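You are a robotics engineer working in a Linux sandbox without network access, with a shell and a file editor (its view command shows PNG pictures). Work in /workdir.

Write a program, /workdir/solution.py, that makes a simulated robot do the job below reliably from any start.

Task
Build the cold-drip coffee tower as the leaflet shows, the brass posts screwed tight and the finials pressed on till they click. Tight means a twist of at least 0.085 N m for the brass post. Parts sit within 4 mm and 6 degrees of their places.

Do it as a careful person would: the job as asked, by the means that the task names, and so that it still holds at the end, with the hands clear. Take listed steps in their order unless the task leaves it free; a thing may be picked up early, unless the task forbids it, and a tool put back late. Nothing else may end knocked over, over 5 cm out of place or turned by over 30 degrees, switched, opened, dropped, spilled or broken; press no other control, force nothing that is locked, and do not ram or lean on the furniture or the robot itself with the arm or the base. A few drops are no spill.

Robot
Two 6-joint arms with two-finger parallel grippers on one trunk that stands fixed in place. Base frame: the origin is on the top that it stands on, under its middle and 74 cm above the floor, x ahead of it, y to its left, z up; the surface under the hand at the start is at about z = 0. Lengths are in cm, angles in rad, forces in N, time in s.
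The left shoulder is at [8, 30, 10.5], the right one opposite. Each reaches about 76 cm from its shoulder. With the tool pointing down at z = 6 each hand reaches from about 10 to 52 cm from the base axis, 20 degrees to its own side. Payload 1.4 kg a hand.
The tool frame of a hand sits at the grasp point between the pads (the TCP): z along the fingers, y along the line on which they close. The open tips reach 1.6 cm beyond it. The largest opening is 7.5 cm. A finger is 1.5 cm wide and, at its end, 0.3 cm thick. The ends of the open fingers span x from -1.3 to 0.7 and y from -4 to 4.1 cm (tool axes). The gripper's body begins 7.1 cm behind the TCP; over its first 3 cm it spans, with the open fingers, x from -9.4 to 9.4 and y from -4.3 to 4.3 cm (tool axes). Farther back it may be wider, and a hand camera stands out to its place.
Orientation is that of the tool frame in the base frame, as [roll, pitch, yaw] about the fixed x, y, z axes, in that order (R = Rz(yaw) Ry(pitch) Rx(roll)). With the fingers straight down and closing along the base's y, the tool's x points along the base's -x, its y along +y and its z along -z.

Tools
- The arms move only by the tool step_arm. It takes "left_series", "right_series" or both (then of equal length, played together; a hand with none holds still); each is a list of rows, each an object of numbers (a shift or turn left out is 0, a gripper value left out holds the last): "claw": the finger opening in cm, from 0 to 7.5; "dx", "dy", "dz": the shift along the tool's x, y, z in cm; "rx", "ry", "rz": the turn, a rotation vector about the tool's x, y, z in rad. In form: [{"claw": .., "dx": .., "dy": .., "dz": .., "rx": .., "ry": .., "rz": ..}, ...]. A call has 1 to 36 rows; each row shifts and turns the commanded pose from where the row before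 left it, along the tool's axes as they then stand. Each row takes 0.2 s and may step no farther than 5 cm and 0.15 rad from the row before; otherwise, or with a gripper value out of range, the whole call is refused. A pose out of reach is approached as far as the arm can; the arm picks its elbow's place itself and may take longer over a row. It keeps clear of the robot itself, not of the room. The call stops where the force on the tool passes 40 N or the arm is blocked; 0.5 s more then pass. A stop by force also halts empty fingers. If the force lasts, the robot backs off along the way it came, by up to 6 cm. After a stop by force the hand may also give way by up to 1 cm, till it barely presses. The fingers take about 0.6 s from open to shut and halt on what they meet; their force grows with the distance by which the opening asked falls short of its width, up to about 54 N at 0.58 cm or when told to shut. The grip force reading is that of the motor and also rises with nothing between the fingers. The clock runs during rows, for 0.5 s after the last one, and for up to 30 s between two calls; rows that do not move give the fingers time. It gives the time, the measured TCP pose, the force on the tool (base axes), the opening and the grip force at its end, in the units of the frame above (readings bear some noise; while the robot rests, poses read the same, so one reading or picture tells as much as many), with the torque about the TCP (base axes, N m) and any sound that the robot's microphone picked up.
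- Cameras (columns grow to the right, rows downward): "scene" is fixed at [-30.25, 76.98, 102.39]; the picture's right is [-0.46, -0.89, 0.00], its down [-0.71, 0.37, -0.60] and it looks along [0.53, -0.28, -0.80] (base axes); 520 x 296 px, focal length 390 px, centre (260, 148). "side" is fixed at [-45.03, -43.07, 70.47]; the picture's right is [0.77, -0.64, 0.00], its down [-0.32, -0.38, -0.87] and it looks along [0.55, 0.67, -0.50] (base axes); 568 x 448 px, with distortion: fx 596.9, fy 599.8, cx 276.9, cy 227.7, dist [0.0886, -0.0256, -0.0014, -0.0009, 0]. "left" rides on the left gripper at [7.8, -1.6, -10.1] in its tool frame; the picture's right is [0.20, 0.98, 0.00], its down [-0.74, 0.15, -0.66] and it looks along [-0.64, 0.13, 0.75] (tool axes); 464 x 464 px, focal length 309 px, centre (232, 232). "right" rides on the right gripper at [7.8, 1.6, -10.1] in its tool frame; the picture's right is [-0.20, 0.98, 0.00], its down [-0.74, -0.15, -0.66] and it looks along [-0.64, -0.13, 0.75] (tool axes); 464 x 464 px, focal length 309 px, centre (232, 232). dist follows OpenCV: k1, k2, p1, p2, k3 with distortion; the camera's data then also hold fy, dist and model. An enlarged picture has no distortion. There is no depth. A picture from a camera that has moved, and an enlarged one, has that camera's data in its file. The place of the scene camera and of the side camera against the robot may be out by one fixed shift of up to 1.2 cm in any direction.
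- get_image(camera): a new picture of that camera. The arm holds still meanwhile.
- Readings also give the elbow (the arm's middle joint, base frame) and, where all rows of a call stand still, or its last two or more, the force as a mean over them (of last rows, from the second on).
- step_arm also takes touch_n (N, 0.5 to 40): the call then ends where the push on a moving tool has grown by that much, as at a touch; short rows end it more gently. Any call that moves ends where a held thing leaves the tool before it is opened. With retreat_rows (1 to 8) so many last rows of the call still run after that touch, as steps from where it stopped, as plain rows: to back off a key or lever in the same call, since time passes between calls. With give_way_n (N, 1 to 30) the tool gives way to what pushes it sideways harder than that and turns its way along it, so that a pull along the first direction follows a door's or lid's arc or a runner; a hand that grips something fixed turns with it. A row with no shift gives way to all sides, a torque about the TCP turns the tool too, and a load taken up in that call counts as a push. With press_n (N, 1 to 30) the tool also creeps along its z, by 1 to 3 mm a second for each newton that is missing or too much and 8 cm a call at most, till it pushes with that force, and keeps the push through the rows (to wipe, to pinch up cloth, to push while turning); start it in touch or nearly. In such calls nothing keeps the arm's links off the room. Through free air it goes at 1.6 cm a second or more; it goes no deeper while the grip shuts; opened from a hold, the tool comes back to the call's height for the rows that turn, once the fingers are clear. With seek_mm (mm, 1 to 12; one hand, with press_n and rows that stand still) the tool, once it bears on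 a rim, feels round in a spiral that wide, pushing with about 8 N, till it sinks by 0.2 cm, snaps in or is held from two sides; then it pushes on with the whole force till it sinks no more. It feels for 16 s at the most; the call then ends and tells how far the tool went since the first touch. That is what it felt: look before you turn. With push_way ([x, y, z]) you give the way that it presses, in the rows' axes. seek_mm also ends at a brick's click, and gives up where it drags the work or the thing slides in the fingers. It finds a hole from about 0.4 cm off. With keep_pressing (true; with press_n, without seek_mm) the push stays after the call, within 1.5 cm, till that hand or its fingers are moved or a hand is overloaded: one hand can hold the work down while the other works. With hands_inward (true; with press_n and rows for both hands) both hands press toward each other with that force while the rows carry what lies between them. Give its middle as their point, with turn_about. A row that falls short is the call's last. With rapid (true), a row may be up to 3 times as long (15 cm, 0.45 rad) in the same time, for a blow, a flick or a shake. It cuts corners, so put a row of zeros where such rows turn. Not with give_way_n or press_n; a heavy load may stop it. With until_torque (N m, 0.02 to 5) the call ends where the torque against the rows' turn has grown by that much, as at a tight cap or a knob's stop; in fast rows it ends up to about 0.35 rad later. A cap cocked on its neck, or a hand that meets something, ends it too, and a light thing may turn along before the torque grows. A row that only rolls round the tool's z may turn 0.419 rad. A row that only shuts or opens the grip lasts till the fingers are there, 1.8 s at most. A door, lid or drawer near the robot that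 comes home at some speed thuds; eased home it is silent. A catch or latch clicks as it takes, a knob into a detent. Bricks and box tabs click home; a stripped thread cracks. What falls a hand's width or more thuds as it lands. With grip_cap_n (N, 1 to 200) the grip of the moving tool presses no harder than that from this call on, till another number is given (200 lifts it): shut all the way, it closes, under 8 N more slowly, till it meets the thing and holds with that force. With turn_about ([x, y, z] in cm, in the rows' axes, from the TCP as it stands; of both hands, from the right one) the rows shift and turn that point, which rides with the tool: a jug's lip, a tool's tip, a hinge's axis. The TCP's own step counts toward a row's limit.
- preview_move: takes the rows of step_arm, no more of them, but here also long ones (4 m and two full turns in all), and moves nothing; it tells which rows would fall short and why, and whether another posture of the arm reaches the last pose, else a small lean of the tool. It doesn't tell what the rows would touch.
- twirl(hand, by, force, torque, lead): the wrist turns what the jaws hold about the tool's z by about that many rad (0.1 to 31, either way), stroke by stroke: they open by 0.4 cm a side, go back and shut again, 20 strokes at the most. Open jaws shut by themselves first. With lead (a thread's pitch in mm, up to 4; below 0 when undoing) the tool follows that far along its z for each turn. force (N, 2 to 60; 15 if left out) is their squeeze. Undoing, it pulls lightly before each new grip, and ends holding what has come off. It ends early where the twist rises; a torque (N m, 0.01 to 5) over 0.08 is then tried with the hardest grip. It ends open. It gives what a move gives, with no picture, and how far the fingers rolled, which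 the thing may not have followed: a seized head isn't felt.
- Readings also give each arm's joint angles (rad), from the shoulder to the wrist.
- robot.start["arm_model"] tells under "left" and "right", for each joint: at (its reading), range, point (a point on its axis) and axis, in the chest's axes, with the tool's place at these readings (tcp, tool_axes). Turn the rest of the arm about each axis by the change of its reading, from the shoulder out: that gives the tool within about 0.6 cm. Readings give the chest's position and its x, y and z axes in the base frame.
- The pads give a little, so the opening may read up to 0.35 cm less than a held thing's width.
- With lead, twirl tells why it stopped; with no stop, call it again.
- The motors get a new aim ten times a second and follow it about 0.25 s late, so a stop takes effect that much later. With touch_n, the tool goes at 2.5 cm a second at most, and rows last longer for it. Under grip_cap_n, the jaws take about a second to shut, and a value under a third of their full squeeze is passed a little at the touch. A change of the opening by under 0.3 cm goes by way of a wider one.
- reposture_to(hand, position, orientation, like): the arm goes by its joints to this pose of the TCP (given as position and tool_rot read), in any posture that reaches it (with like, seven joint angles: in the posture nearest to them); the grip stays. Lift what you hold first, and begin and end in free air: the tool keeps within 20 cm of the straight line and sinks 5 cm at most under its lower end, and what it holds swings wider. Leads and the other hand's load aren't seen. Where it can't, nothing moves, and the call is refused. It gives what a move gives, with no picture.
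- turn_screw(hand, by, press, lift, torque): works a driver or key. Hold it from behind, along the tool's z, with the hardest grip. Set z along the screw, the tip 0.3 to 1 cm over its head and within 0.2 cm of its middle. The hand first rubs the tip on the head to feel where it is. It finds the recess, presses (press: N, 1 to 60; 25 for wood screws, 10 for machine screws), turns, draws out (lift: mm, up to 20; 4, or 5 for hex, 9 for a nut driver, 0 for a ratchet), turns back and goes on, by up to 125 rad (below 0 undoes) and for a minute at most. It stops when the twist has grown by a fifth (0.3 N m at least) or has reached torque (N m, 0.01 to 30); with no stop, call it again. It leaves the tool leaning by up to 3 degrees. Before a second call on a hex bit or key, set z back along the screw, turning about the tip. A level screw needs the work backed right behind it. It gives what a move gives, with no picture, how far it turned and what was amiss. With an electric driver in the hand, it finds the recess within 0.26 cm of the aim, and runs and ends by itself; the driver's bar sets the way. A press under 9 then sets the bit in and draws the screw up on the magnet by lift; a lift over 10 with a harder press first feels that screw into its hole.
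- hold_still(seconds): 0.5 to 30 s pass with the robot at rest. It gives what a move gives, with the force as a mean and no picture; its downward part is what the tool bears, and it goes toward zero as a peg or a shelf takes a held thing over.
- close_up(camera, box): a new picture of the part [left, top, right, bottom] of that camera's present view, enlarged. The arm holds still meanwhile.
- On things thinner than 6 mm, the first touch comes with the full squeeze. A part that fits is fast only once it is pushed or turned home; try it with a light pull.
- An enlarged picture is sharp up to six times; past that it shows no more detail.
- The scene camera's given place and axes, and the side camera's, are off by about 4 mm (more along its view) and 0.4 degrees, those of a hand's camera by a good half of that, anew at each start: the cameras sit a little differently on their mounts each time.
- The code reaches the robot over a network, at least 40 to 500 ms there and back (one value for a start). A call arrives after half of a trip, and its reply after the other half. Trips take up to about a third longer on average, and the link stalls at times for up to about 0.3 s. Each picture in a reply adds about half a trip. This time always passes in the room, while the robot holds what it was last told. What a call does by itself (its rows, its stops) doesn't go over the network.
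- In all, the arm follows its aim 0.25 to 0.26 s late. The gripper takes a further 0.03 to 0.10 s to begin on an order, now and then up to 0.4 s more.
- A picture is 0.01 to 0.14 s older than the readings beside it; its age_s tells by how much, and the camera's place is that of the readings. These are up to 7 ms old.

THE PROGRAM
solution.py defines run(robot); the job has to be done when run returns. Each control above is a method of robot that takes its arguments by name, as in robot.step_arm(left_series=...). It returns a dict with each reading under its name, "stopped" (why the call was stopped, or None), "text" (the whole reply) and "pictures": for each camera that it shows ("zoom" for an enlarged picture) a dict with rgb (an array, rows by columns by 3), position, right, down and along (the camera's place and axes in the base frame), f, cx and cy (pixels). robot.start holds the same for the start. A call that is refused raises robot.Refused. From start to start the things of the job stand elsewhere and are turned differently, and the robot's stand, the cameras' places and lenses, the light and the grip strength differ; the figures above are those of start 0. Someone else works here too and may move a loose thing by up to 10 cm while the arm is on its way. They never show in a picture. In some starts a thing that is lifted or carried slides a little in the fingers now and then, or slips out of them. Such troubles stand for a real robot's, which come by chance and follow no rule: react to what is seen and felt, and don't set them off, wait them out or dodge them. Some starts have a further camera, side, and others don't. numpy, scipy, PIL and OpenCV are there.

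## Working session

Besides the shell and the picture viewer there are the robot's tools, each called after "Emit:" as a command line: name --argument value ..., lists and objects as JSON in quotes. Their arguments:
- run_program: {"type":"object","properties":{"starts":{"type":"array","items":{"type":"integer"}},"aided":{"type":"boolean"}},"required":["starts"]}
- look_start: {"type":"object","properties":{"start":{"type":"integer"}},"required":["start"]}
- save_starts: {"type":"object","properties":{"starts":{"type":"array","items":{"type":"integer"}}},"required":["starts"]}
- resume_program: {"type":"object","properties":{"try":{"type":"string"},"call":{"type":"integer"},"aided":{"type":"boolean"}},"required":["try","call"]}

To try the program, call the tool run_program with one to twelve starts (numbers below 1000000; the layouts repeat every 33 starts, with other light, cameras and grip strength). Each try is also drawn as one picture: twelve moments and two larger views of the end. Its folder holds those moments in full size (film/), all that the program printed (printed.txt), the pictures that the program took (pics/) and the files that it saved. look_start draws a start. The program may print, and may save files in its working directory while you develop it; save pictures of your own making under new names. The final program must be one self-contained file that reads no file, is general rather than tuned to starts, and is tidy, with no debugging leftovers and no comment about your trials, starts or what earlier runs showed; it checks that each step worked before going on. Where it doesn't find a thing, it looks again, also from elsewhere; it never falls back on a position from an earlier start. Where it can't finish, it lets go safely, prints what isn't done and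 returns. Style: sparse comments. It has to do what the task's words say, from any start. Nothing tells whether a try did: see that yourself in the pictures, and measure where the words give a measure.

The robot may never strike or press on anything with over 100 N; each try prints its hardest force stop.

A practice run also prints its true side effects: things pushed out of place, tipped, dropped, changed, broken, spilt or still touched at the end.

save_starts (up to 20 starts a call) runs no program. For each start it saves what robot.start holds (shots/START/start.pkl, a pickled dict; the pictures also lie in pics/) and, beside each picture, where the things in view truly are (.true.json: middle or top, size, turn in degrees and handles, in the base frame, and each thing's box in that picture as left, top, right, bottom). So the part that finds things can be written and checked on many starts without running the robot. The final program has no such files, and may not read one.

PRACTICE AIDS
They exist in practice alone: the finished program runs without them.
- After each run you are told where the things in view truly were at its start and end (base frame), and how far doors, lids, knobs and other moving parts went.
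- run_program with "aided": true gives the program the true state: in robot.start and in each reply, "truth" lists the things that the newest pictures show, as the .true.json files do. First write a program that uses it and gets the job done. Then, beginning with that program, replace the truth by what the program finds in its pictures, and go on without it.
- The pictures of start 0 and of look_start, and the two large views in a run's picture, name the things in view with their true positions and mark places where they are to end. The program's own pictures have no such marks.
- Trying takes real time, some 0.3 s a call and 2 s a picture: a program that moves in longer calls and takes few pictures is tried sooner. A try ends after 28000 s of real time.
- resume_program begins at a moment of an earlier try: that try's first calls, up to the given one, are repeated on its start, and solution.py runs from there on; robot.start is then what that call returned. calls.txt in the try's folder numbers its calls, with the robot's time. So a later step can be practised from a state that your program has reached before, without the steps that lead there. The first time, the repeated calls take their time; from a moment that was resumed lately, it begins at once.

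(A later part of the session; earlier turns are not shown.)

```bash
cd /workdir && cat src/f_bench.py
```

```text
# ---------------------------------------------------------------- the bench

class Trouble(Exception):
    """Something did not go as planned."""


class Blocked(Trouble):
    """A move was stopped."""


class Part(Node):
    """A part that is missing, loose, held or built."""

    def __init__(self, est, kind):
        super().__init__(est, kind, np.eye(4), np.ones(6))
        self.state, self.matched, self.doubts, self.sharpest, self.fits = 'missing', False, 0, np.inf, {}
        self.ray = None  # the one direction from which it has been seen so far
        self.trusted = None  # where it last was for sure
        self.handled, self.width, self.way, self.turned, self.homes = False, 0.0, None, 0.0, []

    def lost(self):
        return self.state == 'missing' and self.trusted is not None

    def fallen(self):
        return self.state == 'loose' and lies(self.pose())

    def least(self):
        """The quality from which an outline counts as this part. Many a corner looks a little like a finial."""
        return 0.55 if self.kind == 'finial' and self.state == 'loose' else 0.42

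    def middle(self):
        return apply(self.pose(), UP * HEIGHT[self.kind] / 2)


LOOSE_KINDS = ['base', 'deck', 'deck', 'collar', 'lid', *GLASSES, 'spreader', 'filter', 'finial', 'finial', 'finial']
ALIKE = {kind: family for family in (GLASSES, ('spreader', 'filter')) for kind in family}
BOLTED, PROPS = ('base', 'deck'), ('base', 'deck', 'rack')
SLIDE = np.array([0.5, 0.04, 0.5, 1.5 * DEG, 7 * DEG, 1.5 * DEG])


def overlap(kind, M, other, N):
    """Tells whether two parts, both upright or both lying, would be in one another."""
    reach = RADIUS[kind] + RADIUS[other] - 0.5
    if lies(M) or lies(N):
        return lies(M) and lies(N) and norm(apply(M, UP * HEIGHT[kind] / 2) - apply(N, UP * HEIGHT[other] / 2)) < reach
    return norm((N - M)[:2, 3]) < reach and 0.5 - HEIGHT[other] < (N - M)[2, 3] < HEIGHT[kind] - 0.5


def trial(picture, M, members, others, blocks, sigma=spread(1.5, 0.03, 0.3, 0)):
    """Fits (kind, place) members of a frame near M to one picture, apart from the estimate. Returns outlines and pose."""
    est, picture = Filter(), copy.copy(picture)
    picture.camera = Node(est, 'camera', picture.camera.pose(), np.zeros(6))
    holder = Node(est, 'holder', M, sigma)
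    holder.reset(None, M, sigma)
    nodes = [Node(est, kind, at(place), spread(0.05, 0, 0, 0), holder) for kind, place in members]

    def outlines():
        hiding = others + [(node, node.pose()) for node in nodes]
        return [line for line in (Outline(picture, node, hiding, blocks) for node in nodes) if len(line.uv) >= 8]

    return fit_outlines(est, outlines, (est.x.copy(), est.P.copy()), (9, 6, 4, 3) if lies(M) else (4, 3))[0], holder.pose()


def bolt_yaw(picture, part, others, blocks):
    """The turn of the base or a deck at which its three studs or holes fit best, or None if that is not plain."""
    M, eye = part.pose(), picture.camera.position()
    if part.kind == 'base':
        across = unit(np.cross(UP, eye - M[:3, 3]))
        offsets = [(*aside * across[:2], z) for z in (2.6, 2.9, 3.2, 3.45) for aside in (-0.47, -0.16, 0, 0.16, 0.47)]
    else:
        offsets = np.c_[circle(0.48, 8), np.ones(8)]
    X = (M[:3, 3] + np.c_[circle(5.5, 360), np.zeros(360)][:, None] + offsets).reshape(-1, 3)
    uv = picture.project(X)[0]
    seen = picture.inside(uv) & unhidden(X, eye, blocks, 0.2)
    for other, N in others:
        seen &= ~hidden_by(other.kind, apply(inverse(N), X), apply(inverse(N), eye), -0.15)
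    x, y = np.clip(uv, 0, picture.size - 1).astype(int).T
    if part.kind == 'base':  # a stud is greyer than the wood on both sides of it
        grey, seen = (tint(picture.smooth[y, x]) @ (-1, 1, 0)).reshape(360, 4, 5), seen.reshape(360, 4, 5).all(2)
        scores = 2.5 * ((grey[..., 1:4].mean(2) - grey[..., ::4].max(2)) * seen).sum(1) / np.maximum(seen.sum(1), 2)
    else:
        along = picture.project(X + 0.02 * np.tile(np.cross(UP, offsets), (360, 1)))[0] - uv
        scores = (picture.edge_maps(1)[direction_bin(along[:, ::-1] * [-1, 1]), y, x] * seen).reshape(360, 8).mean(1)
    scores, yaws = scores.reshape(3, -1).sum(0), np.arange(120) * DEG
    best = np.argmax(scores)
    rival = scores[np.abs(wrap(yaws - yaws[best], 120 * DEG)) > 12 * DEG].max()
    return yaws[best] if scores[best] > max(0.9, 1.5 * rival) else None


def slides(picture, part, blocks):
    """Motions between the fingers, in the tool's frame, after which a held part's outline lies well on edges."""
    M, tool = part.relative(), part.parent.pose()
    C = inverse(tool) @ picture.camera.pose()
    eye = apply(inverse(M), C[:3, 3])
    X, way = outline(part.kind, eye, norm(eye), 0.25)
    shown = ~hidden_by(part.kind, X, eye) & unhidden(apply(tool @ M, X), picture.camera.position(), blocks, 0.1)
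    X, way, scale = X[shown], way[shown], 2 ** int(np.log2(picture.focal[0] / 130))
    steps = np.array(list(itertools.product(np.arange(-3.3, 1, 0.15), np.arange(-0.9, 1, 0.15))))
    shifts, maps, found = steps @ [M[:3, 2], np.cross(M[:3, 2], (0, 1, 0))], picture.edge_maps(scale), []
    for angle in np.arange(-24, 25, 2) * DEG:
        turn = about(PINCH, (0, angle, 0))
        here, ahead = (picture.project(apply(turn @ M, points), C)[0] for points in (X, X + 0.01 * way))
        uv = picture.project(apply(turn @ M, X) + shifts[:, None], C)[0]
        x, y = np.moveaxis(np.clip(uv / scale, 0, np.array(maps.shape[:0:-1]) - 1).astype(int), -1, 0)
        seen = ((uv > 0) & (uv < picture.size)).all(-1)
        strength = maps[direction_bin((ahead - here)[:, ::-1] * [-1, 1]), y, x] * seen
        scores = strength.sum(1) / np.maximum(seen.sum(1), 0.6 * len(X) + 1) - 0.01 * norm(steps, axis=1)
        found.append((scores.max(), at(shifts[np.argmax(scores)]) @ turn))
    return [max(found[k:k + 5], key=lambda pair: pair[0])[1] for k in range(0, len(found), 5)]


class Bench:
    """What is known of the robot and the things, and the ways to move and to look."""

    def __init__(self, robot):
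        self.robot, self.est = robot, Filter()
        self.arms = {side: Arm(self.est, side, robot.start) for side in SIDES}
        self.parts = [Part(self.est, kind) for kind in LOOSE_KINDS + [kind for kind, _ in RACK]]
        self.rack, self.base = Part(self.est, 'rack'), self.parts[0]
        self.in_rack = dict(zip(self.parts[len(LOOSE_KINDS):], RACK))
        self.cameras, self.views, self.table, self.rests, self.decoys, self.clicked = {}, {}, {}, [], [], False
        for name, data in robot.start['pictures'].items():
            self.add_camera(name, data)
        self.unseen, self.rng = np.ones(len(SPOTS)), np.random.default_rng(0)
        self.daring = 0  # how much of the safety margins is given up because no way was found
        self.known_free = [(x, 30 * s) for x in (-14, 6) for s in (1, -1)]
        self.known_free += [p for arm in self.arms.values() for p in arm.foot[:2] + circle(6, 8)]
        self.known_free += [p for arm in self.arms.values() for p in arm.position()[:2] + circle(4, 8)]

    def add_camera(self, name, data):
        if name in SIDES:
            local, sigma = inverse(self.arms[name].reading) @ camera_pose(data), [0.15, 0.15, 0.3, 0.005, 0.004, 0.004]
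        else:
            local, sigma = camera_pose(data), spread(0.9, 0.9, 0.4, 0.4)
        self.cameras[name] = Node(self.est, 'camera', local, sigma, self.arms.get(name))
        self.views[name] = Picture(self.cameras[name], data)

    def known(self):
        return [part for part in self.parts if part.state != 'missing']

    def missing(self):
        return [part for part in self.parts if part.state == 'missing']

    def blocks(self):
        return [piece for arm in self.arms.values() for piece in arm.blocks()] + [(block, np.eye(4)) for block in MAST]

    def other(self, arm):
        return self.arms['left' if arm.side == 'right' else 'right']

    # -------- moving

    def space(self, arm, without=(), alone=False, spare=0.06, coming=()):
        """What the arm has to keep clear of; if alone, the other arm is taken to have made way."""
        things = [part for part in self.parts + [self.rack] if part.state in ('loose', 'built') or part.lost() and not part.handled]
        points = [apply(part.pose(), SURFACE[part.kind]) for part in things if part not in without]
        other = self.other(arm)
        robot = robot_points(zip(LINK_BLOCKS[:3], links(other.side, FOLDED)) if alone else other.blocks())
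        fence = ConvexHull(self.known_free).equations
        return Space(arm, np.vstack([*points, *self.rests, *coming, PLATES]), robot, fence, spare, self.daring)

    def ground(self):
        """The height to travel above, since things may have been moved or not yet found."""
        return max([CRUISE] + [HEIGHT[part.kind] + STANDS_AT.get(part.kind, 0) for part in self.missing()])

    def call(self, name, **arguments):
        try:
            reply = getattr(self.robot, name)(**arguments)
        except self.robot.Refused as refusal:
            for arm in self.arms.values():
                arm.lose_command()
            raise Blocked(f'a move was refused: {refusal}') from refusal
        self.clicked |= any('heard' in line and ('snap' in line or 'click' in line) for line in reply['text'].splitlines())
        for arm in self.arms.values():
            arm.read(reply)
        return reply

    def play(self, arm, path, step=4.3, turn=0.135, claw=None, free=True, rest=0, **options):
        """Moves through the joint angles of path. Returns why it was stopped, if that was asked for by options."""
        rows = arm.rows(paced(arm.side, [arm.q] + list(path), step, turn)) + [{'dx': 0.0}] * rest
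        if claw is not None:
            rows[0]['claw'] = float(claw)
        for chunk in np.array_split(np.array(rows), (len(rows) + 35) // 36):
            reply = self.call('step_arm', **{arm.side + '_series': list(chunk)}, **options)
            if reply['stopped'] or 'out of reach' in reply['text']:
                arm.lose_command()
                arm.refused += [arm.q] * ('would meet' in reply['text'])
                self.check_load(arm, 'left the tool' in reply['text'])
                if options and reply['stopped']:
                    return reply['stopped']
                raise Blocked(f'the {arm.side} arm was stopped: {reply["stopped"] or "out of reach"}')
        self.check_load(arm)
        if free and norm(arm.force) < 12:
            arm.learn_command()
        return None

    def check_load(self, arm, gone=False):
        part = arm.load
        if not part or arm.width > 0.6 * part.width and not gone:
            return
        if part.kind in ('brass', 'black') and abs(arm.width - 0.75) < 0.15:
            part.local, part.width = part.local @ at(-3.6 * UP), arm.width
            part.loosen(2 * SLIDE, at(PINCH))
            raise Trouble(f'the {part.kind} post hangs by its pin')
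        arm.load, part.trusted = None, at(part.middle() * [1, 1, 0])
        self.lose(part)
        raise Trouble(f'the {part.kind} slipped out of the fingers')

    def claw(self, arm, opening, force=None):
        reply = self.call('step_arm', **{arm.side + '_series': [{'claw': float(opening)}]}, **({'grip_cap_n': force} if force else {}))
        if reply['stopped'] or 'out of reach' in reply['text']:
            arm.lose_command()

    def follow(self, arm, poses, step=1.5, turn=0.1, **options):
        """Moves the tool through true poses, on straight lines."""
        path, A = [], arm.pose()
        for B in poses:
            count = int(max(norm((B - A)[:3, 3]) / step, norm(rotvec(A[:3, :3].T @ B[:3, :3])) / turn) * 2) + 1
            path += [arm.aim(between(A, B, u)) for u in np.linspace(0, 1, count + 1)[1:]]
            A = B
        if any(q is None or slack(q) < -0.01 for q in path):
            raise Trouble(f'a pose is out of the {arm.side} arm\'s reach')
        return self.play(arm, [np.array(path)], step, turn, **options)

    def go(self, arm, goal, opening=None):
        """Moves to the joint angles goal by a clear way."""
        load = arm.load and (arm.load.kind, arm.load.relative())
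        path = self.space(arm).route(goal, opening or arm.width, load, self.ground())
        if path is None:
            raise Trouble(f'no clear way for the {arm.side} arm')
        if opening and opening < arm.width - 1:
            self.claw(arm, opening)
        self.play(arm, path[1:], claw=opening)

    def make_way(self, arm, points):
        """Parks the arm away from these points, unless it is well away from them."""
        def room(q):
            return tree.query(space.body(q), distance_upper_bound=18)[0].min().clip(0, 18)

        space, tree = self.space(arm), KDTree(points)
        present = room(arm.q)
        if present > 12:
            return
        goals = [(room(q), q) for q in PARKS if space.clearance(q, arm.width, None, self.ground()) > ROOMY]
        goals = [(travel(q, arm.q) - 5 * np.log1p(gap), q) for gap, q in goals if gap > 1.1 * present]
        for _, q in sorted(goals, key=lambda goal: goal[0])[:4]:
            with contextlib.suppress(Trouble):
                return self.go(arm, q)

    # -------- looking

    def snap(self, name, box=None):
        if box is None:
            return self.robot.get_image(camera=name)['pictures'][name]
        return self.robot.close_up(camera=name, box=[int(round(edge)) for edge in box])['pictures']['zoom']

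    def look(self, arm, points=None):
        """Looks with a hand's camera, at all that it sees or closely at these points."""
        box = None
        if points is not None:
            view = self.views[arm.side]
            uv = np.clip(view.project(points)[0], 0, view.size)
            size = np.clip(np.ptp(uv, axis=0).max(), view.size.min() / 2.5, view.size.min())
            corner = np.clip((uv.min(0) + uv.max(0) - size) / 2, 0, view.size - size)
            box = np.r_[corner, corner + size] if size < 0.8 * view.size.min() else None
        data = self.snap(arm.side, box)
        if arm.side not in self.cameras:
            self.add_camera(arm.side, data)
        lines = self.study(arm.side, data, wary=True)
        if lines is None:  # a stretched arm may still be swaying
            self.call('hold_still', seconds=3)
            lines = self.study(arm.side, self.snap(arm.side, box))
        return lines

    def overview(self, name, weights):
        """Looks over the table in enlarged pictures of a fixed camera."""
        view = self.views[name]
        uv, depth = view.project(SPOTS + 2 * UP)
        wanted = view.inside(uv, 0) & (weights > 0.05 * weights.max()) & (depth > 10)
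        if not wanted.any():
            return
        size = view.size / np.clip(np.median(depth[wanted]) / view.focal[0] / 0.14, 1.5, 4)
        low, high = np.maximum(uv[wanted].min(0) - 12, 0), np.minimum(uv[wanted].max(0) + 12, view.size)
        low = np.minimum(low, view.size - size)
        edges = [np.linspace(a, max(a, b - n), int(max(b - a - n, 0) / (n - 3) + 1.8)) for a, b, n in zip(low, high, size)]
< truncated lines 287-357 >
...in(len(line.uv) / (0.7 * expected + 1), 1) for line in lines)

        x, P, local, still = self.est.x, self.est.P, part.local, np.eye(4)
        expected = len(Outline(picture, part, self.all_but([part]), blocks).uv)
        options = [(fit(still, 0) + 0.1, still, 0), (fit(still, 1), still, 1)]
        suppose(still, 0)
        if options[0][0] < 0.85 and expected > 20:
            axis = np.cross(part.relative()[:3, 2], (0, 1, 0))
            sags = [about(PINCH, axis * angle * DEG) for angle in (-7, -3, 3, 7) if part.kind == 'deck']
            options += [(fit(move, 0.5) - 0.03, move, 0.5) for move in slides(picture, part, blocks) + sags]
        suppose(*max(options, key=lambda option: option[0])[1:])

    def trust(self, part):
        """Takes a part to be where it seems, and the room round it to be free."""
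        part.ray, part.trusted = None, part.pose()
        self.known_free += list(part.middle()[:2] + circle(max(RADIUS[part.kind], 4), 8))

    def doubt(self, part):
        if any(other.matched for other in self.in_rack):
            self.in_rack.pop(part, None)
        part.doubts += part.state == 'loose'
        if part.doubts > 1:
            self.lose(part)

    def sure_of(self, camera):
        J = camera.jacobian()[3:]
        return np.trace(J @ self.est.P @ J.T) < (1.5 * DEG) ** 2

    def lose(self, part):
        for member in self.in_rack if part in self.in_rack else [part]:
            member.state, member.doubts, member.sharpest, member.way = 'missing', 0, np.inf, None
            if member.lost():
                member.reset(None, member.trusted, np.zeros(6))
        self.unseen = np.maximum(self.unseen, 1 if part.lost() and part.ray is None else 0.3)

    def discover(self, name, picture, wanted, blocks):
        """Looks for these parts in a picture, and notes which spots of the table it shows."""
        eye, (uv, depth) = picture.camera.position(), picture.project(SPOTS)
        shown = picture.inside(uv, 12) & (depth > 5) & REACHED
        shown[shown] = unhidden(SPOTS[shown], eye, blocks, 1.0)
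        tints = tint(picture.smooth[tuple(uv[shown].astype(int).T[::-1])])
        tints = tints[(np.abs(tints[:, :2] - (0.08, -0.25)) < 0.15).all(1)]
        if len(tints) > 15:
            self.table[name] = np.median(tints, 0)
        if name not in self.table:
            return
        scan, found = Scan(picture, blocks, self.table[name]), []
        for finder in (self.find_rack, self.find_standing, self.find_dropped):
            found += finder(scan, [part for part in wanted if part not in found], blocks)
        for part in found:
            part.matched, part.doubts = True, 0
        if found:
            track(self.est, [(picture, part) for part in found], self.known(), blocks, search=False)
        self.unseen[shown] *= 0.6
        shown &= picture.inside(uv, 3 * picture.focal[0] / np.maximum(depth[:, None], 5))
        shown[shown] = unhidden(SPOTS[shown], eye, blocks, 2.5)
        for part, M in self.all_but([part for part in wanted if part not in found]):
            shown[shown] = ~hidden_by(part.kind, apply(inverse(M), SPOTS[shown]), apply(inverse(M), eye), -1.0)
        self.unseen[shown] *= np.interp(norm(SPOTS[shown] - eye, axis=1) / picture.focal[0], (0.15, 0.3), (0.12, 1))

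    def all_but(self, parts):
        return [(part, part.pose()) for part in self.known() if part not in parts]

    def find_rack(self, scan, wanted, blocks):
        racked = [part for part in self.in_rack if part in wanted]
        members = [self.in_rack[part] for part in racked]
        for M in scan.rack_poses(members) if racked else []:
            lines, M = trial(scan.picture, M, members, self.all_but(wanted), blocks, spread(1.5, 0.03, 0.3, 5))
            if sum(line.quality > 0.6 for line in lines) >= max(0.55 * len(members), 1):
                self.rack.reset(None, M, spread(3, 0.03, 0.2, 5))
                self.rack.state = 'loose'
                for part in racked:
                    part.reset(self.rack, at(self.in_rack[part][1]), spread(0.08, 0.04, 0.6, 0))
                    part.state, part.ray = 'loose', unit(part.middle() - scan.picture.camera.position())
                    if len(racked) > 2:
                        self.trust(part)
                return racked
        return []

    def find_standing(self, scan, wanted, blocks):
        guesses, singles = [], [part for part in wanted if part not in self.in_rack]
        for kind in {kind for part in singles for kind in ALIKE.get(part.kind, [part.kind])}:
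            handled = any(part.handled for part in singles if part.kind == kind)
            poses, sigma = standing(STANDS_AT.get(kind, 0) / (1 + handled)), spread(1.5, 0.6 if handled else 0.03, 0.3, 0)
            guesses += [(kind, sigma, *peak) for peak in peaks(scan.scores(kind, poses), poses, 7 if kind == 'finial' else 4)]
        return self.adopt(scan.picture, guesses, wanted, blocks)

    def find_dropped(self, scan, wanted, blocks):
        flat = [part for part in self.known() + [self.rack] if part.kind in PROPS and part.state in ('loose', 'built')]
        props = np.array([(*apply(part.pose(), (x, y, 0))[:2], r, part.position()[2] + top) for part in flat
                          for x, y, _, top, r, *_ in SHAPES[part.kind] if r > 3 and part.position()[2] < 3] + [(0, 0, 0, 0)])
        guesses = []
        for part in wanted:
            if part.trusted is not None and part not in self.in_rack and (part.lost() or part.fallen()):
                kind, cells = part.kind, REACHED & (norm((SPOTS - part.middle())[:, :2], axis=1) < 32)
                for poses in [lying(kind) for _ in LYING.keys() & {kind}] + [standing(0)] * (part.handled and kind != 'deck'):
                    seen = peaks(scan.scores(kind, poses, cells), poses, 8)
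                    found = [(score, M) for score, M in seen if norm(rested(kind, M, props) - M) < 0.9]
                    found += [pair for _, M in seen if part.handled for pair in scan.propped(kind, M, props)]
                    guesses += [(kind, spread(1.5, 0.4, 3, 6), *pair) for pair in found]
        return self.adopt(scan.picture, guesses, wanted, blocks)

    def adopt(self, picture, guesses, wanted, blocks):
        """Gives the (kind, uncertainty, score, pose) guesses that hold up to wanted parts. Returns those parts."""
        def fitted(kind, M, sigma):
            lines, M = trial(picture, M, [(kind, (0, 0, 0))], self.all_but(wanted), blocks, sigma)
            return sum(line.quality for line in lines if len(line.uv) > 0.55 * line.whole), M

        sightings, found = [], []
        for kind, sigma, score, peak in guesses:
            quality, M = fitted(kind, peak, sigma)
            quality -= 0.08 * min(sum(norm(M[:3, 3] - decoy) < 2 for decoy in self.decoys), 2)
            if quality > 0.58 and quality + score > 1.13 or quality > 0.68 and lies(M):
                sightings.append((quality + score + (kind in BOLTED), kind, M, sigma))
        for _, kind, M, sigma in sorted(sightings, key=lambda sighting: -sighting[0]):
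            fitting = [part for part in wanted if part not in self.in_rack and kind in ALIKE.get(part.kind, [part.kind])]
            taken = any(overlap(kind, M, part.kind, N) for part, N in self.all_but(wanted) if part.state == 'loose')
            if fitting and not taken and fitted(kind, M, sigma)[0]:
                part = min(fitting, key=lambda part: norm((part.pose() - M)[:2, 3]) if part.lost() or part.doubts else 12 + (part.kind != kind))
                if part.state == 'missing' or norm((part.pose() - M)[:2, 3]) < 15:
                    part.reset(None, M @ at((0, 0, 0), yaw_of(part.pose())), sigma * [2, 2, 1, 1, 1, 1])
                    part.state, part.sharpest, part.fits, part.way = 'loose', np.inf, {kind: 1e-3}, None
                    part.ray = unit(part.middle() - picture.camera.position())
                    self.relabel(part)
                    found.append(part)
                    wanted = [other for other in wanted if other is not part]
        return found

    def find_turn(self, picture, part, blocks):
        """Corrects the turn of the bare base by its studs, or that of a deck by its holes."""
        coarseness, base = picture.coarseness(part.middle()), part is self.base
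        if coarseness > (0.2 if base else min(0.2, 0.8 * part.sharpest)):
            return
        if (yaw := bolt_yaw(picture, part, self.all_but([part]), blocks)) is not None:
            turn = wrap(yaw - yaw_of(part.pose()), 120 * DEG)
            if part.sharpest == np.inf or abs(turn) > (1.6 if base else 3) * DEG:
                part.reset(None, part.pose() @ at((0, 0, 0), turn), spread(1, 0.03, 0.3, 0.8 if base else 2.5))
                track(self.est, [(picture, part)], self.known(), blocks, search=False)
            part.sharpest = min(part.sharpest, max(coarseness, 0.06))

    def identify(self, picture, part, blocks):
        """Tells parts that look alike apart, in the sharpest picture so far."""
        coarseness, others = max(picture.coarseness(part.middle()), 0.06), self.all_but([part])
        if coarseness > 0.8 * part.sharpest:
            return
        fits = {kind: trial(picture, part.pose(), [(kind, (0, 0, 0))], others, blocks)[0] for kind in ALIKE[part.kind]}
        if all(lines and len(lines[0].uv) > 0.7 * lines[0].whole for lines in fits.values()):
            part.sharpest, part.fits = coarseness, {kind: lines[0].quality / coarseness for kind, lines in fits.items()}
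            self.relabel(part)

    def relabel(self, part):
        family = [other for other in self.parts if other.kind in ALIKE.get(part.kind, ()) and other.state in ('loose', 'missing')]
        kinds = [other.kind for other in family]
        gains = [[other.fits.get(kind, 0) for kind in kinds] for other in family]
        for other, k in zip(family, linear_sum_assignment(gains, maximize=True)[1] if family else []):
            if other.kind != kinds[k]:
                other.kind = kinds[k]
                other.loosen(spread(0.5, 0, 0, 0))

    def likely(self):
        """How likely a missing part is at each spot of the table."""
        def near(parts, reach):
            around = np.array([part.position()[:2] for part in parts] or [(35, 0)])
            weights = REACHED * (np.exp(-(norm(SPOTS[:, None, :2] - around, axis=2).min(1) / reach) ** 2) + 0.01)
            return weights / weights.sum()

        weights = sum(near([part], 14) if part.lost() else near(self.known(), 22) for part in self.missing() or [self.base])
        for part in self.known():
            weights *= norm((SPOTS - part.position())[:, :2], axis=1) > RADIUS[part.kind] + 2 * (part in self.in_rack) + 1
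        return 200 * weights * self.unseen

    def peek(self, arms, points, weights, farthest=60, ray=None):
        """Takes a hand's camera to where it sees most of the weighted points, though not along the ray, and looks."""
        def gain(arm, space, q, blocks):
            frames = space.frames(q)
            C = frames[6] @ self.cameras[arm.side].relative()
            uv, depth = self.views[arm.side].project(points, C)
            distance = norm(points - C[:3, 3], axis=1)
            shown = self.views[arm.side].inside(uv, 30) & (depth > 13) & (distance < farthest)
            if ray is not None:
                shown &= norm(unit(points - C[:3, 3]) - ray, axis=1) > 0.3
            if blocks is None:
                shown &= uv[:, 1] < 0.62 * self.views[arm.side].size[1]
            else:
                shown[shown] = unhidden(points[shown], C[:3, 3], arm_blocks(arm.side, frames, arm.width) + blocks, 0.6)
            return weights[shown] @ (1.4 - distance[shown] / farthest) / (1 + 0.1 * travel(q, arm.q))

        choices, ground, weights = [], self.ground(), np.ones(len(points)) if weights is None else weights
        high = np.clip(points[:, 2].mean() / 25, 0, 1)
        for arm in arms:
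            space, goals = self.space(arm), []
            for a, r, z, turn, lean in self.rng.uniform((-2, 17, 12, -1.4, -0.1), (2, 36, 30 + 14 * high, 1.4, 0.6 + high / 2), (500, 5)):
                goals.append(space.aim(hand_pose(arm.foot * [1, 1, 0] + rz(a) @ (r, 0, z), a + turn, lean)))
            goals = sorted((q for q in goals if q is not None), key=lambda q: -gain(arm, space, q, None))
            clear = itertools.islice((q for q in goals if space.clearance(q, arm.width, None, ground) > ROOMY + 0.5), 8)
            blocks = self.other(arm).blocks() + [(block, np.eye(4)) for block in MAST]
            choices += [(gain(arm, space, q, blocks), arm, q) for q in clear]
        for _, arm, q in sorted(choices, key=lambda choice: -choice[0])[:4]:
            try:
                self.go(arm, q)
            except Trouble:
                continue
            return self.look(arm)
        return {}

    def free_arms(self):
        return [arm for arm in self.arms.values() if not arm.load]

    def view(self, part, farthest, ray=None):
        return self.peek(self.free_arms(), apply(part.pose(), SURFACE[part.kind][::7]), None, farthest, ray)

    def verify(self, part):
        """Looks at a part that was seen only once from other directions, and drops it if it is not there."""
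        for _ in range(2):
            if part.state == 'loose' and part.ray is not None:
                self.view(part, 60, part.ray)
        if part.state == 'loose' and part.ray is not None:
            self.decoys.append(part.position())
            self.lose(part)

    def search(self, done, patience=26):
        """Looks from one place after another till done(). Tells whether it came to that."""
        fixed = [name for name in self.cameras if name not in SIDES]
        for attempt in range(patience + 1):
            for part in self.parts:
                self.verify(part)
            if done() or attempt == patience:
                return done()
            if attempt % 6 == 4:
                self.overview(fixed[(attempt // 6 + 1) % len(fixed)], self.likely())
            else:
                self.peek(self.free_arms(), SPOTS, self.likely())

    def survey(self):
        """Finds all the parts and learns the errors of both arms."""
        for arm in self.arms.values():
            self.play(arm, [arm.q - (0, 0.22, 0, 0, 0, 0)], claw=OPEN)
        for name in self.cameras:
            if name not in SIDES and len(self.known()) < 10:
                self.overview(name, REACHED * (SPOTS[:, 0] < 66))
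        for arm in self.arms.values():
            self.look(arm)
        for _ in range(2):
            for arm in self.arms.values():
                known, spots = [part.middle() for part in self.known()], self.likely() * bool(self.missing())
                self.peek([arm], np.vstack([SPOTS] + known), np.r_[spots, np.full(len(known), 0.3 if self.sure_of(arm) else 5)], 70)
        self.search(lambda: not self.missing(), 14)
```

```bash
cd /workdir && sed -n 284,360p src/f_bench.py
```

```text
        low, high = np.maximum(uv[wanted].min(0) - 12, 0), np.minimum(uv[wanted].max(0) + 12, view.size)
        low = np.minimum(low, view.size - size)
        edges = [np.linspace(a, max(a, b - n), int(max(b - a - n, 0) / (n - 3) + 1.8)) for a, b, n in zip(low, high, size)]
        boxes = [np.r_[corner, corner + size] for corner in map(np.array, itertools.product(*edges))]
        tiles = [self.snap(name, box) for box in boxes if ((uv[wanted] > box[:2]) & (uv[wanted] < box[2:])).all(1).any()]
        if tiles:
            self.study(name, stitched(tiles))

    def study(self, name, data, wary=False):
        """Corrects the estimate by a picture and finds in it what is missing or has moved. Returns the outlines by part.

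        If wary, a picture that mostly goes against what is known is left unused, and the result is None.
        """
        picture, est, blocks, known = Picture(self.cameras[name], data), self.est, self.blocks(), self.known()
        coarseness = {part: picture.coarseness(part.middle()) for part in known}
        if name in SIDES and self.arms[name].load:
            self.notice_slide(picture, self.arms[name].load, blocks)
        before, sure = (est.x.copy(), est.P.copy()), self.sure_of(picture.camera)
        lines = track(est, [(picture, part) for part in known if coarseness[part] < 0.3], known, blocks)
        if wary and sure and sum(len(line.uv) * np.sign(0.42 - line.quality) for line in lines if line.part.state != 'held') > 15:
            est.x, est.P = before
            return None
        plain, rejected = [line for line in lines if len(line.uv) > 0.7 * line.whole], False
        if not sure and sum(line.quality > 0.6 for line in lines) < max(2, 0.5 * len(plain)):
            est.x, est.P = before
            rejected = len(known) > 2
        for part in self.parts:
            part.matched = not rejected and any(line.part is part and line.quality >= part.least() for line in lines)
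        if rejected:
            return {}
        for line in lines:
            if line.quality > line.part.least() + 0.13 and line.part.ray is not None and norm(unit(line.ray) - line.part.ray) > 0.2:
                self.trust(line.part)
            elif line.part.matched and line.part.ray is None:
                line.part.trusted = line.part.pose()
        for line in plain:
            if line.part.state == 'loose' and coarseness[line.part] < 0.2:
                line.part.doubts = 0 if line.part.matched else line.part.doubts + 1
        if any(part.matched for part in self.in_rack):
            for part in self.in_rack:
                part.doubts = 0
        wanted = [part for part in self.parts if part.state == 'missing' or any(line.part is part for line in plain) and part.doubts]
        if wanted:
            self.discover(name, picture, wanted, blocks)
        for part in self.known():
            if part.state == 'loose' and part.doubts > 1:
                self.lose(part)
            elif part.matched and part.kind in BOLTED and not part.parent and not any(other.parent is part for other in known):
                self.find_turn(picture, part, blocks)
            elif part.matched and part.kind in ALIKE and part.state == 'loose' and not part.fallen():
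                self.identify(picture, part, blocks)
        self.separate()
        return {line.part: line for line in lines}

    def separate(self):
        """Of two loose parts that seem to be in one another, drops the one that is less sure."""
        loose = [part for part in self.parts if part.state == 'loose']
        loose.sort(key=lambda part: (part.ray is None, part.matched, RADIUS[part.kind], part in self.in_rack))
        for part, other in itertools.combinations(loose, 2):
            if part.state == 'loose' and part not in self.in_rack and overlap(part.kind, part.pose(), other.kind, other.pose()):
                self.decoys.append(part.position())
                part.trusted = part.trusted if part.handled or part.ray is not None else None
                self.lose(part)

    def notice_slide(self, picture, part, blocks):
        """Lets a held part have slid in the fingers if that fits the picture better."""
        def suppose(move, share):
            self.est.x, self.est.P, part.local = x.copy(), P.copy(), move @ local
            part.loosen(share * SLIDE, at(PINCH))

        def fit(move, share):
            suppose(move, share)
            lines = track(self.est, [(picture, part)], self.known(), blocks)
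            return sum(line.quality * min(len(line.uv) / (0.7 * expected + 1), 1) for line in lines)

        x, P, local, still = self.est.x, self.est.P, part.local, np.eye(4)
        expected = len(Outline(picture, part, self.all_but([part]), blocks).uv)
```

```bash
cd /workdir && cat src/g_grip.py
```

```text
# ---------------------------------------------------------------- grips and places

# the height of the fingertips over the part's bottom, and its width between them
GRIPS = {
    'brass': (6.4, 1.7), 'black': (6.4, 1.7), 'valve': (7.55, 0.98), 'finial': (0.45, 1.8), 'filter': (2.85, 1.08),
    'collar': (0.8, 5.6), 'spreader': (0.8, 4.8), 'lid': (0.8, 5.8), 'beaker': (6.2, 5.6), 'narrow': (3.7, 4.8),
    'wide': (4.3, 5.8), 'deck': (0.15, 5.2),
}
# heights over the seat: where the part enters something, where it is let go, where it is free; and how far the fingers open
SEATS = {
    'brass': ([0.82], 0, 6.7, 1.6), 'beaker': ([1.15], 0, 14.0, 0.9), 'collar': ([0.7], 0, 7.3, 0.9),
    'deck': ([2.6], 0, 4.6, 2.0), 'narrow': ([1.55], 0, 5.0, 1.6), 'filter': ([4.8], 0.8, 6.6, 0.6),
    'spreader': ([0.7], 0, 2.8, 1.4), 'black': ([1.6], 0, 6.0, 1.4), 'finial': ([1.2], 0.2, 3.3, 1.4),
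    'wide': ([1.62], 0, 5.0, 1.4), 'valve': ([1.7], 0, 7.9, 1.4), 'lid': ([3.2, 0.7], 0, 4.8, 1.4),
}
# how far from its bottom a lying part is held
WAISTS = {'brass': 6.2, 'black': 6.2, 'valve': 8.25, 'finial': 1.2, 'filter': 3.15, 'beaker': 4.6, 'narrow': 4.2, 'wide': 4.5}
TIPS = [(-0.6, 0, 1.6), (0.7, 0, 1.6)]
LEANS = np.array([-32, -24, -16, -8, 0, 4, 10, 16, 22, 28, 34, 40, 45, 50, 56]) * DEG
HEADINGS = np.arange(0, 360, 6) * DEG
HOVER, THREAD, TOUCH, LAG, TIGHT = 0.45, 0.33, 8, 0.4, 2.5
FIRM = 0.16  # N m: the twist that is asked for, and the joints' friction on top of it
# where a part is tried, one after the other: ahead of its seat, to the left of it, and turned
SHIFTS = np.array([(0, 0, 0), (0, 0, 0), (0.15, 0, 0.025), (-0.15, 0, -0.025), (0.08, 0.14, -0.025), (0.08, -0.14, 0.025),
                   (0.3, 0, 0), (-0.3, 0, 0)])
# how much too far ahead these appear in the fingers
BEYOND = {'narrow': 0.06, 'filter': 0.13, 'wide': 0.04, 'collar': -0.04, 'lid': -0.05}


def grip_of(kind, lean, side=0):
    """The tool's pose in the frame of the part. A deck is held by its rim and its middle hole, on either side."""
    M = hand_pose((0, 0, 0), 0, lean)
    return at((-apply(M, PINCH)[0], 4.5 * side, GRIPS[kind][0] - apply(M, TIPS)[:, 2].min())) @ M


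def grips_of(kind):
    if kind == 'deck':
        return [(lean, grip_of(kind, lean, side)) for lean in LEANS[LEANS >= 0] for side in (1, -1)]
    return [(lean, grip_of(kind, lean)) for lean in LEANS]


def lying_grips(kind):
    """The grips on a part that lies with its top ahead of the hand or behind it."""
    grips = []
    for lean, tilt in itertools.product(np.array([-44, -34, -20, 0, 20, 32, 42, 50]) * DEG, (LYING[kind], -LYING[kind])):
        rest, M = frame(ry(tilt), UP * lift_of(kind, abs(tilt))), hand_pose((0, 0, 0), 0, lean)
        x, _, z = apply(rest, UP * WAISTS[kind])
        if kind != 'filter' or -85 * DEG < lean + tilt < 125 * DEG:  # else the fingers meet its disc
            grips.append((lean, inverse(rest) @ at((x - apply(M, PINCH)[0], 0, max(0.4 * z, z - 1.2) - apply(M, TIPS)[:, 2].min())) @ M))
    return grips


def levelled(grip):
    return frame(rz(-heading_of(grip))) @ grip


class Place:
    """Where a part rests, given in a parent's frame, and the way up from there. A lying part's top points to yaw."""

    def __init__(self, kind, parent, offset, way=None, tilt=0.0, yaw=None):
        self.kind, self.parent, self.offset, self.tilt, self.yaw = kind, parent, np.array(offset, float), tilt, yaw
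        self.entries, self.floor, self.top, gap = self.way = way or SEATS[kind]
        self.opening, self.plumb, self.lift = min(GRIPS[kind][1] + gap, OPEN), self.entries[0] + HOVER + 0.1, lift_of(kind, tilt)

    def point(self):
        M = self.parent.pose() if self.parent else np.eye(4)
        mouth = apply(M, self.offset + UP * (0 if self.tilt else self.entries[-1]))
        return np.r_[mouth[:2], max(apply(M, self.offset)[2], self.lift)]

    def headings(self, grip, wanted):
        return wanted if self.yaw is None else np.array([self.yaw + np.pi * (levelled(grip)[0, 2] < 0)])

    def holding(self, point, heading, grip):
        """The pose of the tool that holds the part at that point."""
        grip = levelled(grip)
        return frame(rz(heading) @ ry(np.copysign(self.tilt, grip[0, 2])), point) @ grip

    def heights(self):
        stages = np.linspace(self.floor, self.plumb, int(self.plumb / 2) + 2), np.linspace(self.plumb, self.top, int(self.top / 2) + 2)
        return np.r_[stages[0], stages[1][1:]]


def open_way(kind, z, depth):
    """The way up from a place that is not on the tower."""
    return [depth], 0, max(CRUISE + ROOMY - z, HEIGHT[kind] - GRIPS[kind][0] + ROOMY), 2.4


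def place_of(part):
    M = part.pose()
    if lies(M):
        return Place(part.kind, part, (0, 0, 0), open_way(part.kind, 0, 0.3), tilt_of(M), np.arctan2(M[1, 2], M[0, 2]))
    depth = 1.7 if RADIUS[part.kind] < 1 and M[2, 3] > 0.5 else 0.3
    return Place(part.kind, part, (0, 0, 0), part.way or open_way(part.kind, M[2, 3], depth))


class Station:
    """One way for a hand to hold a part at a place and to rise from it."""

    def __init__(self, space, place, heading, grip, point=None, whim=0.0):
        self.space, self.arm, self.place, self.grip, self.heights = space, space.arm, place, grip, place.heights()
        self.heading, self.point = place.headings(grip, [heading])[0], place.point() if point is None else point
        point, M = self.point, place.holding(self.point, self.heading, grip)
        self.way, self.cost = space.column(M, point, self.heights, place.plumb), np.inf
        if self.way:
            self.poses, self.top = [pose for pose, _ in self.way], self.way[-1][1]
            q = self.way[0][1]
            self.leeway = min(leeway(q) for height, (_, q) in zip(self.heights, self.way) if height <= place.plumb)
            self.flaws = (self.leeway < 0.08) + 2 * sum(any(travel(q, bad) < 0.25 for _, q in self.way) for bad in self.arm.refused)
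            self.cost = (5 * max(0.2 - self.leeway, 0) + 0.25 * (q[4] ** 2 + q[5] ** 2) + (norm((point - self.arm.foot)[:2]) / 50) ** 2
                         + norm(rotvec(M[:3, :3].T @ self.poses[-1][:3, :3])) + TIGHT * self.flaws + whim)
            if place.kind == 'finial' and place.way is SEATS['finial']:
                self.cost += 20 * max(0.06 - slack(pushing(q, space.frames(q), point, 18)), 0)

    def rooms(self):
        rooms = []
        for height, (_, q) in zip(self.heights, self.way or []):
            load = (self.place.kind, inverse(self.grip)) if height > self.place.plumb + 0.5 else None
            rooms.append(self.space.clearance(q, self.place.opening, load))
            if rooms[-1] < -0.1:
                break
        return np.array(rooms or [-1])

    def price(self):
        """The cost, with that of passing close to things."""
        least, short = self.rooms.min(), np.maximum(1.4 - self.rooms, 0) ** 2
        return self.cost + 2 * short.mean() + 2 * short.max() + TIGHT * (least < 0.3) if least > 0.05 else np.inf

    def pose_at(self, height):
        k = np.interp(height, self.heights, range(len(self.heights)))
        return between(self.poses[int(k)], self.poses[int(np.ceil(k))], k % 1)

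    def tight(self):
        return self.flaws > 0 or self.rooms.min() < 0.3


def stations(space, place, grip, headings, whim):
    """Those that are in reach, by their number among the headings."""
    point, headings = place.point(), place.headings(grip, headings)
    facing = (np.abs(wrap(headings - bearing(space.side, point))) < 2.3) & (norm(point - space.arm.foot) < 80)
    found = {k: Station(space, place, headings[k], grip, point, whim()) for k in np.flatnonzero(facing)}
    return {k: station for k, station in found.items() if station.way}


def best_of(group, limit=np.inf):
    """The station with the least price, if that is under the limit."""
    best = None
    for station in sorted(group, key=lambda station: station.cost):
        if station.cost < limit and station.price < limit:
            best, limit = station, station.price
    return best


def best_pair(options):
    """Of (extra cost, stations to take at, stations to set down at) options, the cheapest two stations, or None."""
    best, least = None, np.inf
    options = [(extra + min(s.cost for s in starts), extra, starts, ends) for extra, starts, ends in options if starts and ends]
    for bound, extra, starts, ends in sorted(options, key=lambda option: option[0] + min(s.cost for s in option[3])):
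        end = best_of(ends, least - bound)
        start = end and best_of(starts, least - extra - end.price)
        if start:
            best, least = (start, end), extra + start.price + end.price
    return best
```

```bash
cd /workdir && sed -n 1,300p src/h_job.py
```

```text
# ---------------------------------------------------------------- the job

class Builder(Bench):
    def __init__(self, robot):
        super().__init__(robot)
        self.setbacks = 0

    def whim(self):
        """A random cost, so that what has failed is tried in another way."""
        return 0.4 * self.setbacks * self.rng.random()

    def built(self, kind):
        return [part for part in self.parts if part.kind == kind and part.state == 'built']

    def holder(self):
        return next((arm for arm in self.arms.values() if arm.load), None)

    def loose(self, kind):
        return [part for part in self.parts if part.kind == kind and part.state == 'loose']

    def nearest_arms(self, part):
        return sorted(self.arms.values(), key=lambda arm: norm(arm.foot - part.position()))

    # -------- planning

    def plan(self, sources, seat):
        """The stations at which a hand takes a part and sets it down: at the seat or, if no one grip serves well, on the table."""
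        @functools.cache
        def space(arm, place):
            lifted = [place.parent] if place in sources else [source.parent for source in sources if source.parent.way or fallen]
            return self.space(arm, lifted, True, 0.05)

        @functools.cache
        def choices(hand, place):
            arm, (_, grip) = hands[hand]
            yaw = yaw_of((place.parent if place in sources else self.base).pose())
            return stations(space(arm, place), place, grip, yaw + HEADINGS, self.whim)

        def leg(origins, goal):
            options = []
            for hand, (_, (lean, _)) in enumerate(hands):
                extra = 0.5 * ((lean - 22 * DEG) / (25 * DEG)) ** 2 + self.whim()
                for origin in [origin for origin in origins if (fallen or choices(hand, goal)) and choices(hand, origin)]:
                    turns = len(HEADINGS) // 3 if seat.kind == 'deck' and origin.parent and goal.parent else 1
                    options += [(extra, *[[station for k, station in choices(hand, place).items() if k % turns == turn]
                                          for place in (origin, goal)]) for turn in range(turns)]
            return best_pair(options)

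        def tight(route):
            return sum(station.tight() for station in route) if route else 9

        def upright():
            best = leg(sources, seat)
            if tight(best) and not (best and seat.kind == 'valve'):
                ends = [best_of([s for hand in range(len(hands)) for place in places for s in choices(hand, place).values()])
                        for places in (sources, [seat])]
                for place in self.free_places(seat.kind, arms) if all(ends) else []:
                    if tight(best) > tight(ends) and (first := leg(sources, place)) and (second := leg([place], seat)):
                        best = min(best, first + second, key=tight)
            return best

        def raising():
            goals = [seat] if seat.kind == 'valve' else self.standing_places(seat.kind, arms, 6)
            for goal in goals:
                if route := leg(sources, goal):
                    return route
            for place in self.lying_places(seat.kind, arms):
                if (route := leg(sources, place)) and any(leg([place], goal) for goal in goals):
                    return route
            return None

        arms, fallen = self.nearest_arms(sources[0].parent), sources[0].tilt > 0
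        hands = list(itertools.product(arms, lying_grips(seat.kind) if fallen else grips_of(seat.kind)))
        route = raising() if fallen else upright()
        if not route:
            self.daring = min(self.daring + 1, 4)
            self.view(sources[0].parent, 45)
            raise Trouble(f'no way to carry the {seat.kind}')
        return route[:2]

    def free_spots(self, radius, arms):
        """Spots of the table that are clear within that radius, those first that suit these arms best."""
        space = self.space(arms[0], alone=True)
        spots = SPOTS[REACHED] * [1, 1, 0]
        room = np.array([(norm((space.points - spot)[:, :2], axis=1) - space.radii)[space.points[:, 2] < 20].min() for spot in spots])
        inside = (spots[:, :2] @ space.fence[:, :2].T + space.fence[:, 2]).max(1) < 2 - radius
        cost = sum(((norm((spots - arm.foot)[:, :2], axis=1) - 30) / 12) ** 2 for arm in arms) - np.minimum(room - radius, 7) / 2
        return [spots[k] for k in np.argsort(cost) if inside[k] and room[k] > radius + 2][:14]

    def free_places(self, kind, arms, tilt=0.0):
        return [Place(kind, None, spot, open_way(kind, 0, 0.3), tilt) for spot in self.free_spots(RADIUS[kind], arms)]

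    def standing_places(self, kind, arms, count):
        """Where a part can be stood up. A squat one rights itself from a tilt."""
        tilts = np.array([0, 12, 25, 35] if kind == 'filter' else [0, 12, 25] if kind == 'finial' else [0]) * DEG
        return [place for tilt in tilts for arm in arms for place in self.free_places(kind, [arm], tilt)[:count]]

    def lying_places(self, kind, arms):
        spots = [spot for arm in arms for spot in self.free_spots(max(HEIGHT[kind] / 2, RADIUS[kind]), [arm])[:6]]
        return [Place(kind, None, spot - rz(yaw) @ (HEIGHT[kind] / 2, 0, 0), open_way(kind, 0, 0.3), LYING[kind], yaw)
                for spot in spots for yaw in HEADINGS[::5]]

    def access(self, part, coming=()):
        """0 if a hand can take the part well with these further points in the way, 1 if barely, 2 if not at all."""
        place, grade = place_of(part), 2
        spaces = [self.space(arm, [part], True, 0.05, coming) for arm in self.nearest_arms(part)]
        for (_, grip), space in itertools.product(sorted(grips_of(part.kind), key=lambda grip: abs(grip[0] - 28 * DEG)), spaces):
            if best := best_of(stations(space, place, grip, HEADINGS[::2], float).values()):
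                grade = int(best.tight())
            if grade == 0:
                break
        return grade

    def plan_delivery(self, arm, place):
        grip, yaw = inverse(arm.load.relative()), yaw_of(self.base.pose())
        headings = yaw + (heading_of(grip) + np.arange(3) * 120 * DEG if place.kind == 'deck' and place.parent else HEADINGS)
        return best_of(stations(self.space(arm, alone=True, spare=0.03), place, grip, headings, self.whim).values())

    # -------- taking

    def approach(self, station, postures=()):
        """Takes the hand over the station, with the other arm out of the way of these postures too."""
        arm = station.arm
        postures = [*np.linspace(arm.q, station.top, 4), station.way[0][1], *postures]
        self.make_way(self.other(arm), np.vstack([station.space.body(q) for q in postures]))
        self.go(arm, station.top, None if arm.load else station.place.opening)

    def rise(self, station):
        """Lifts the hand out of the column over a place."""
        arm, place = station.arm, station.place
        done = place.floor + (arm.pose() - station.poses[0])[2, 3]
        pivot = station.point + UP * done
        space = self.space(arm, spare=0.0)
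        for top in np.arange(place.top - done, 0.3, -1.0):
            way = space.column(arm.pose(), pivot, np.linspace(0, top, int(top) + 2)[1:], place.plumb - done - 0.3)
            if way:
                self.follow(arm, [pose for pose, _ in way], step=2.0)
                return

    def reach_round(self, planned, postures=()):
        """Brings the open fingers round the part, and makes sure on the way that it is still where it was thought."""
        arm, kind, part = planned.arm, planned.place.kind, planned.place.parent
        over = apply(part.pose(), SURFACE[kind])[:, 2].max() - apply(planned.poses[0], TIPS)[:, 2].min() + 1.0
        height = planned.place.top + 0.1
        self.approach(planned, postures)
        try:
            for stop in [over, -1] if planned.place.top > over + 2.5 else [-1]:
                self.look(arm)
                if not part.matched:
                    self.doubt(part)
                    raise Trouble(f'the {kind} is not where it was')
                place = place_of(part) if planned.place.tilt else planned.place
                station = Station(self.space(arm, [part], spare=0.015), place, planned.heading, planned.grip)
                if (part.kind != kind or part.fallen() != (planned.place.tilt > 0) or norm(station.point - planned.point) > 1.5
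                        or station.rooms.min() < -0.1):
                    raise Trouble(f'the {kind} has to be taken in another way')
                poses = [station.pose_at(h) for h in [*station.heights[::-1], stop] if max(stop, 0) <= h < height]
                self.follow(arm, poses, step=1.8, rest=1)
                if norm((arm.pose() - poses[-1])[:3, 3]) > 0.3:
                    self.follow(arm, poses[-1:], rest=1)
                height = stop
        except Trouble:
            self.rise(planned)
            raise

    def take(self, station):
        arm, place, part = station.arm, station.place, station.place.parent
        self.reach_round(station)
        self.claw(arm, 0, 25 if part.kind in GLASSES else 200)
        if not -0.5 < arm.width - GRIPS[part.kind][1] < 0.35:
            self.claw(arm, place.opening)
            self.rise(station)
            self.doubt(part)
            raise Trouble(f'the fingers missed the {part.kind}')
        if part.kind == 'deck' and 1 < part.position()[2] < 2:
            self.rests.append(np.c_[part.position()[:2] + np.vstack([circle(r, 12) for r in (1.5, 3.5, 5.5)]), np.ones(36)])
            part.homes = [Place(part.kind, None, part.position(), place.way)]
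        self.in_rack.pop(part, None)
        part.attach(arm)
        part.loosen([0.07, 0.3, 0.07, 1 * DEG, 1 * DEG, 1 * DEG], at(PINCH))
        middle = apply(part.relative(), station.grip[:3, 3] * [0, 0, 1])
        if part.kind != 'deck':
            self.est.measure(part.motion_against(arm, arm.pose() @ at(middle))[1:2], [-middle[1]], [0.05])
        arm.load, part.state, part.width, part.way, part.handled = part, 'held', arm.width, None, True
        self.rise(station)

    # -------- setting down

    def hold_pose(self, station, height, shift=(0, 0, 0)):
        """The pose of the tool at which its load is at that height over the place, shifted by (x, y, turn)."""
        place, grip, heading = station.place, inverse(station.arm.load.relative()), station.heading
        if place.kind == 'deck' and place.parent:
            heading += wrap(yaw_of(self.base.pose()) - heading + heading_of(grip), 120 * DEG)
        return place.holding(place.point() + rz(heading) @ (*shift[:2], height), heading + shift[2], grip)

    def height_over(self, station):
        """The height of the load over the place, with what the arm bends under a push."""
        return (station.arm.load.position() - station.place.point())[2] + 0.02 * max(station.arm.force[2] - 3, 0)

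    def look_closely(self, arm, part, place):
        radius = RADIUS[part.kind] + 1.5
        ring = np.c_[circle(radius, 8), np.zeros(8)]
        return self.look(arm, np.vstack([ring + part.position() + UP * min(HEIGHT[part.kind], 4), ring + place.point()]))

    def line_up(self, station, height, shift):
        arm, part = station.arm, station.arm.load
        for attempt in range(4):
            self.follow(arm, [self.hold_pose(station, height, shift)], step=1.0, rest=1)
            self.look_closely(arm, part, station.place)
            self.see_load(arm)
            wanted = self.hold_pose(station, height, shift) @ part.relative()
            points = np.c_[BOLTS, np.zeros(3)] if part.kind == 'deck' else np.zeros((1, 3))
            miss = norm((apply(wanted, points) - apply(part.pose(), points))[:, :2], axis=1).max()
            allowed = 0.07 + 0.02 * attempt + 0.04 * (len(points) > 1) if station.place.parent else 0.4
            if miss < allowed and tilt_of(inverse(wanted) @ part.pose()) < 1.5 * DEG:
                return

    def see_load(self, arm):
        if not arm.load.matched:
            arm.load.loosen(SLIDE, at(PINCH))
            self.look(arm)
            if not arm.load.matched:
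                raise Trouble(f'the {arm.load.kind} is not seen in the fingers')

    def lower(self, station, floor, shift):
        """Lowers the load in short steps till it bears on something. Tells whether it got down to that height."""
        arm, goal = station.arm, self.height_over(station)
        while goal > floor - 0.2 and not self.clicked:
            near = any(goal - 1.0 < z < goal + 0.5 for z in station.place.entries + [floor])
            goal = max(goal - (0.35 if near else 0.8), floor - 0.2)
            self.follow(arm, [self.hold_pose(station, goal, shift)], step=0.5, free=False, rest=1)
            if arm.force[2] > TOUCH or self.height_over(station) > goal + LAG:
                break
        return self.clicked or self.height_over(station) < floor + 0.4

    def twist(self, station, shift):
        """Turns the load to and fro while it bears lightly, so that it finds its hole."""
        height = self.height_over(station) - 0.3
        poses = [self.hold_pose(station, height, shift + turn * UP) for turn in (0, -0.1, -0.2, -0.1, 0, 0.1, 0.2, 0.1, 0)]
        self.follow(station.arm, poses, step=1.0, turn=0.08, free=False, rest=1)

    def insert(self, station):
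        kind, entries, floor = station.place.kind, station.place.entries, station.place.floor
        for entry, below in zip(entries, [entry + HOVER for entry in entries[1:]] + [floor]):
            for shift in SHIFTS * (1, 1, kind == 'deck') + (BEYOND.get(kind, 0), 0, 0):
                self.line_up(station, entry + HOVER, shift)
                if self.lower(station, below, shift):
                    break
                if RADIUS[kind] < 1:
                    self.twist(station, shift)
                    if self.lower(station, below, shift):
                        break
                self.look(station.arm)
            else:
                raise Trouble(f'the {kind} does not go in')

    def press_home(self, arm):
        """Pushes the load straight down, harder and harder, till it clicks."""
        for force in range(10, 34, 4):
            if not self.clicked and norm(arm.force) < 28:
                self.play(arm, [pushing(arm.q, arm.frames(), arm.load.position(), force)], step=8, free=False, rest=2)
        if not self.clicked:
            raise Trouble('the finial did not click')

    def bring_down(self, station):
        arm, place = station.arm, station.place
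        above = [pose for pose, height in zip(station.poses, station.heights) if height > place.plumb + 0.01]
        self.follow(arm, above[::-1], step=1.8)
        if place.parent:
            self.insert(station)
        else:
            self.line_up(station, HOVER + 0.3, SHIFTS[0])
            self.lower(station, -0.05, SHIFTS[0])
        if place.kind == 'finial' and place.parent:
            self.press_home(arm)
        if arm.force[2] > TOUCH:
            self.follow(arm, [self.hold_pose(station, self.height_over(station) - 0.05)], step=0.5, free=False, rest=1)

    def set_down(self, station):
        arm, place, part = station.arm, station.place, station.arm.load
        self.approach(station)
        tower = [other for other, line in self.look(arm).items() if other.state == 'built' and len(line.uv) > 30]
        if place.parent and tower and not any(other.matched for other in tower):
            self.find_tower(arm)
            raise Trouble('the tower is not where it was')
        self.see_load(arm)
        station = Station(self.space(arm, spare=0.01), place, station.heading, inverse(part.relative()))
        if station.rooms.min() < -0.1 or place.parent and self.holds_badly(arm):
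            raise Trouble(f'the {part.kind} has to be set down in another way')
        self.clicked = False
        try:
            self.bring_down(station)
        except Trouble:
            if not (self.clicked and arm.load):
                self.rise(station)
                raise
        M = part.pose()
        self.claw(arm, place.opening)
```

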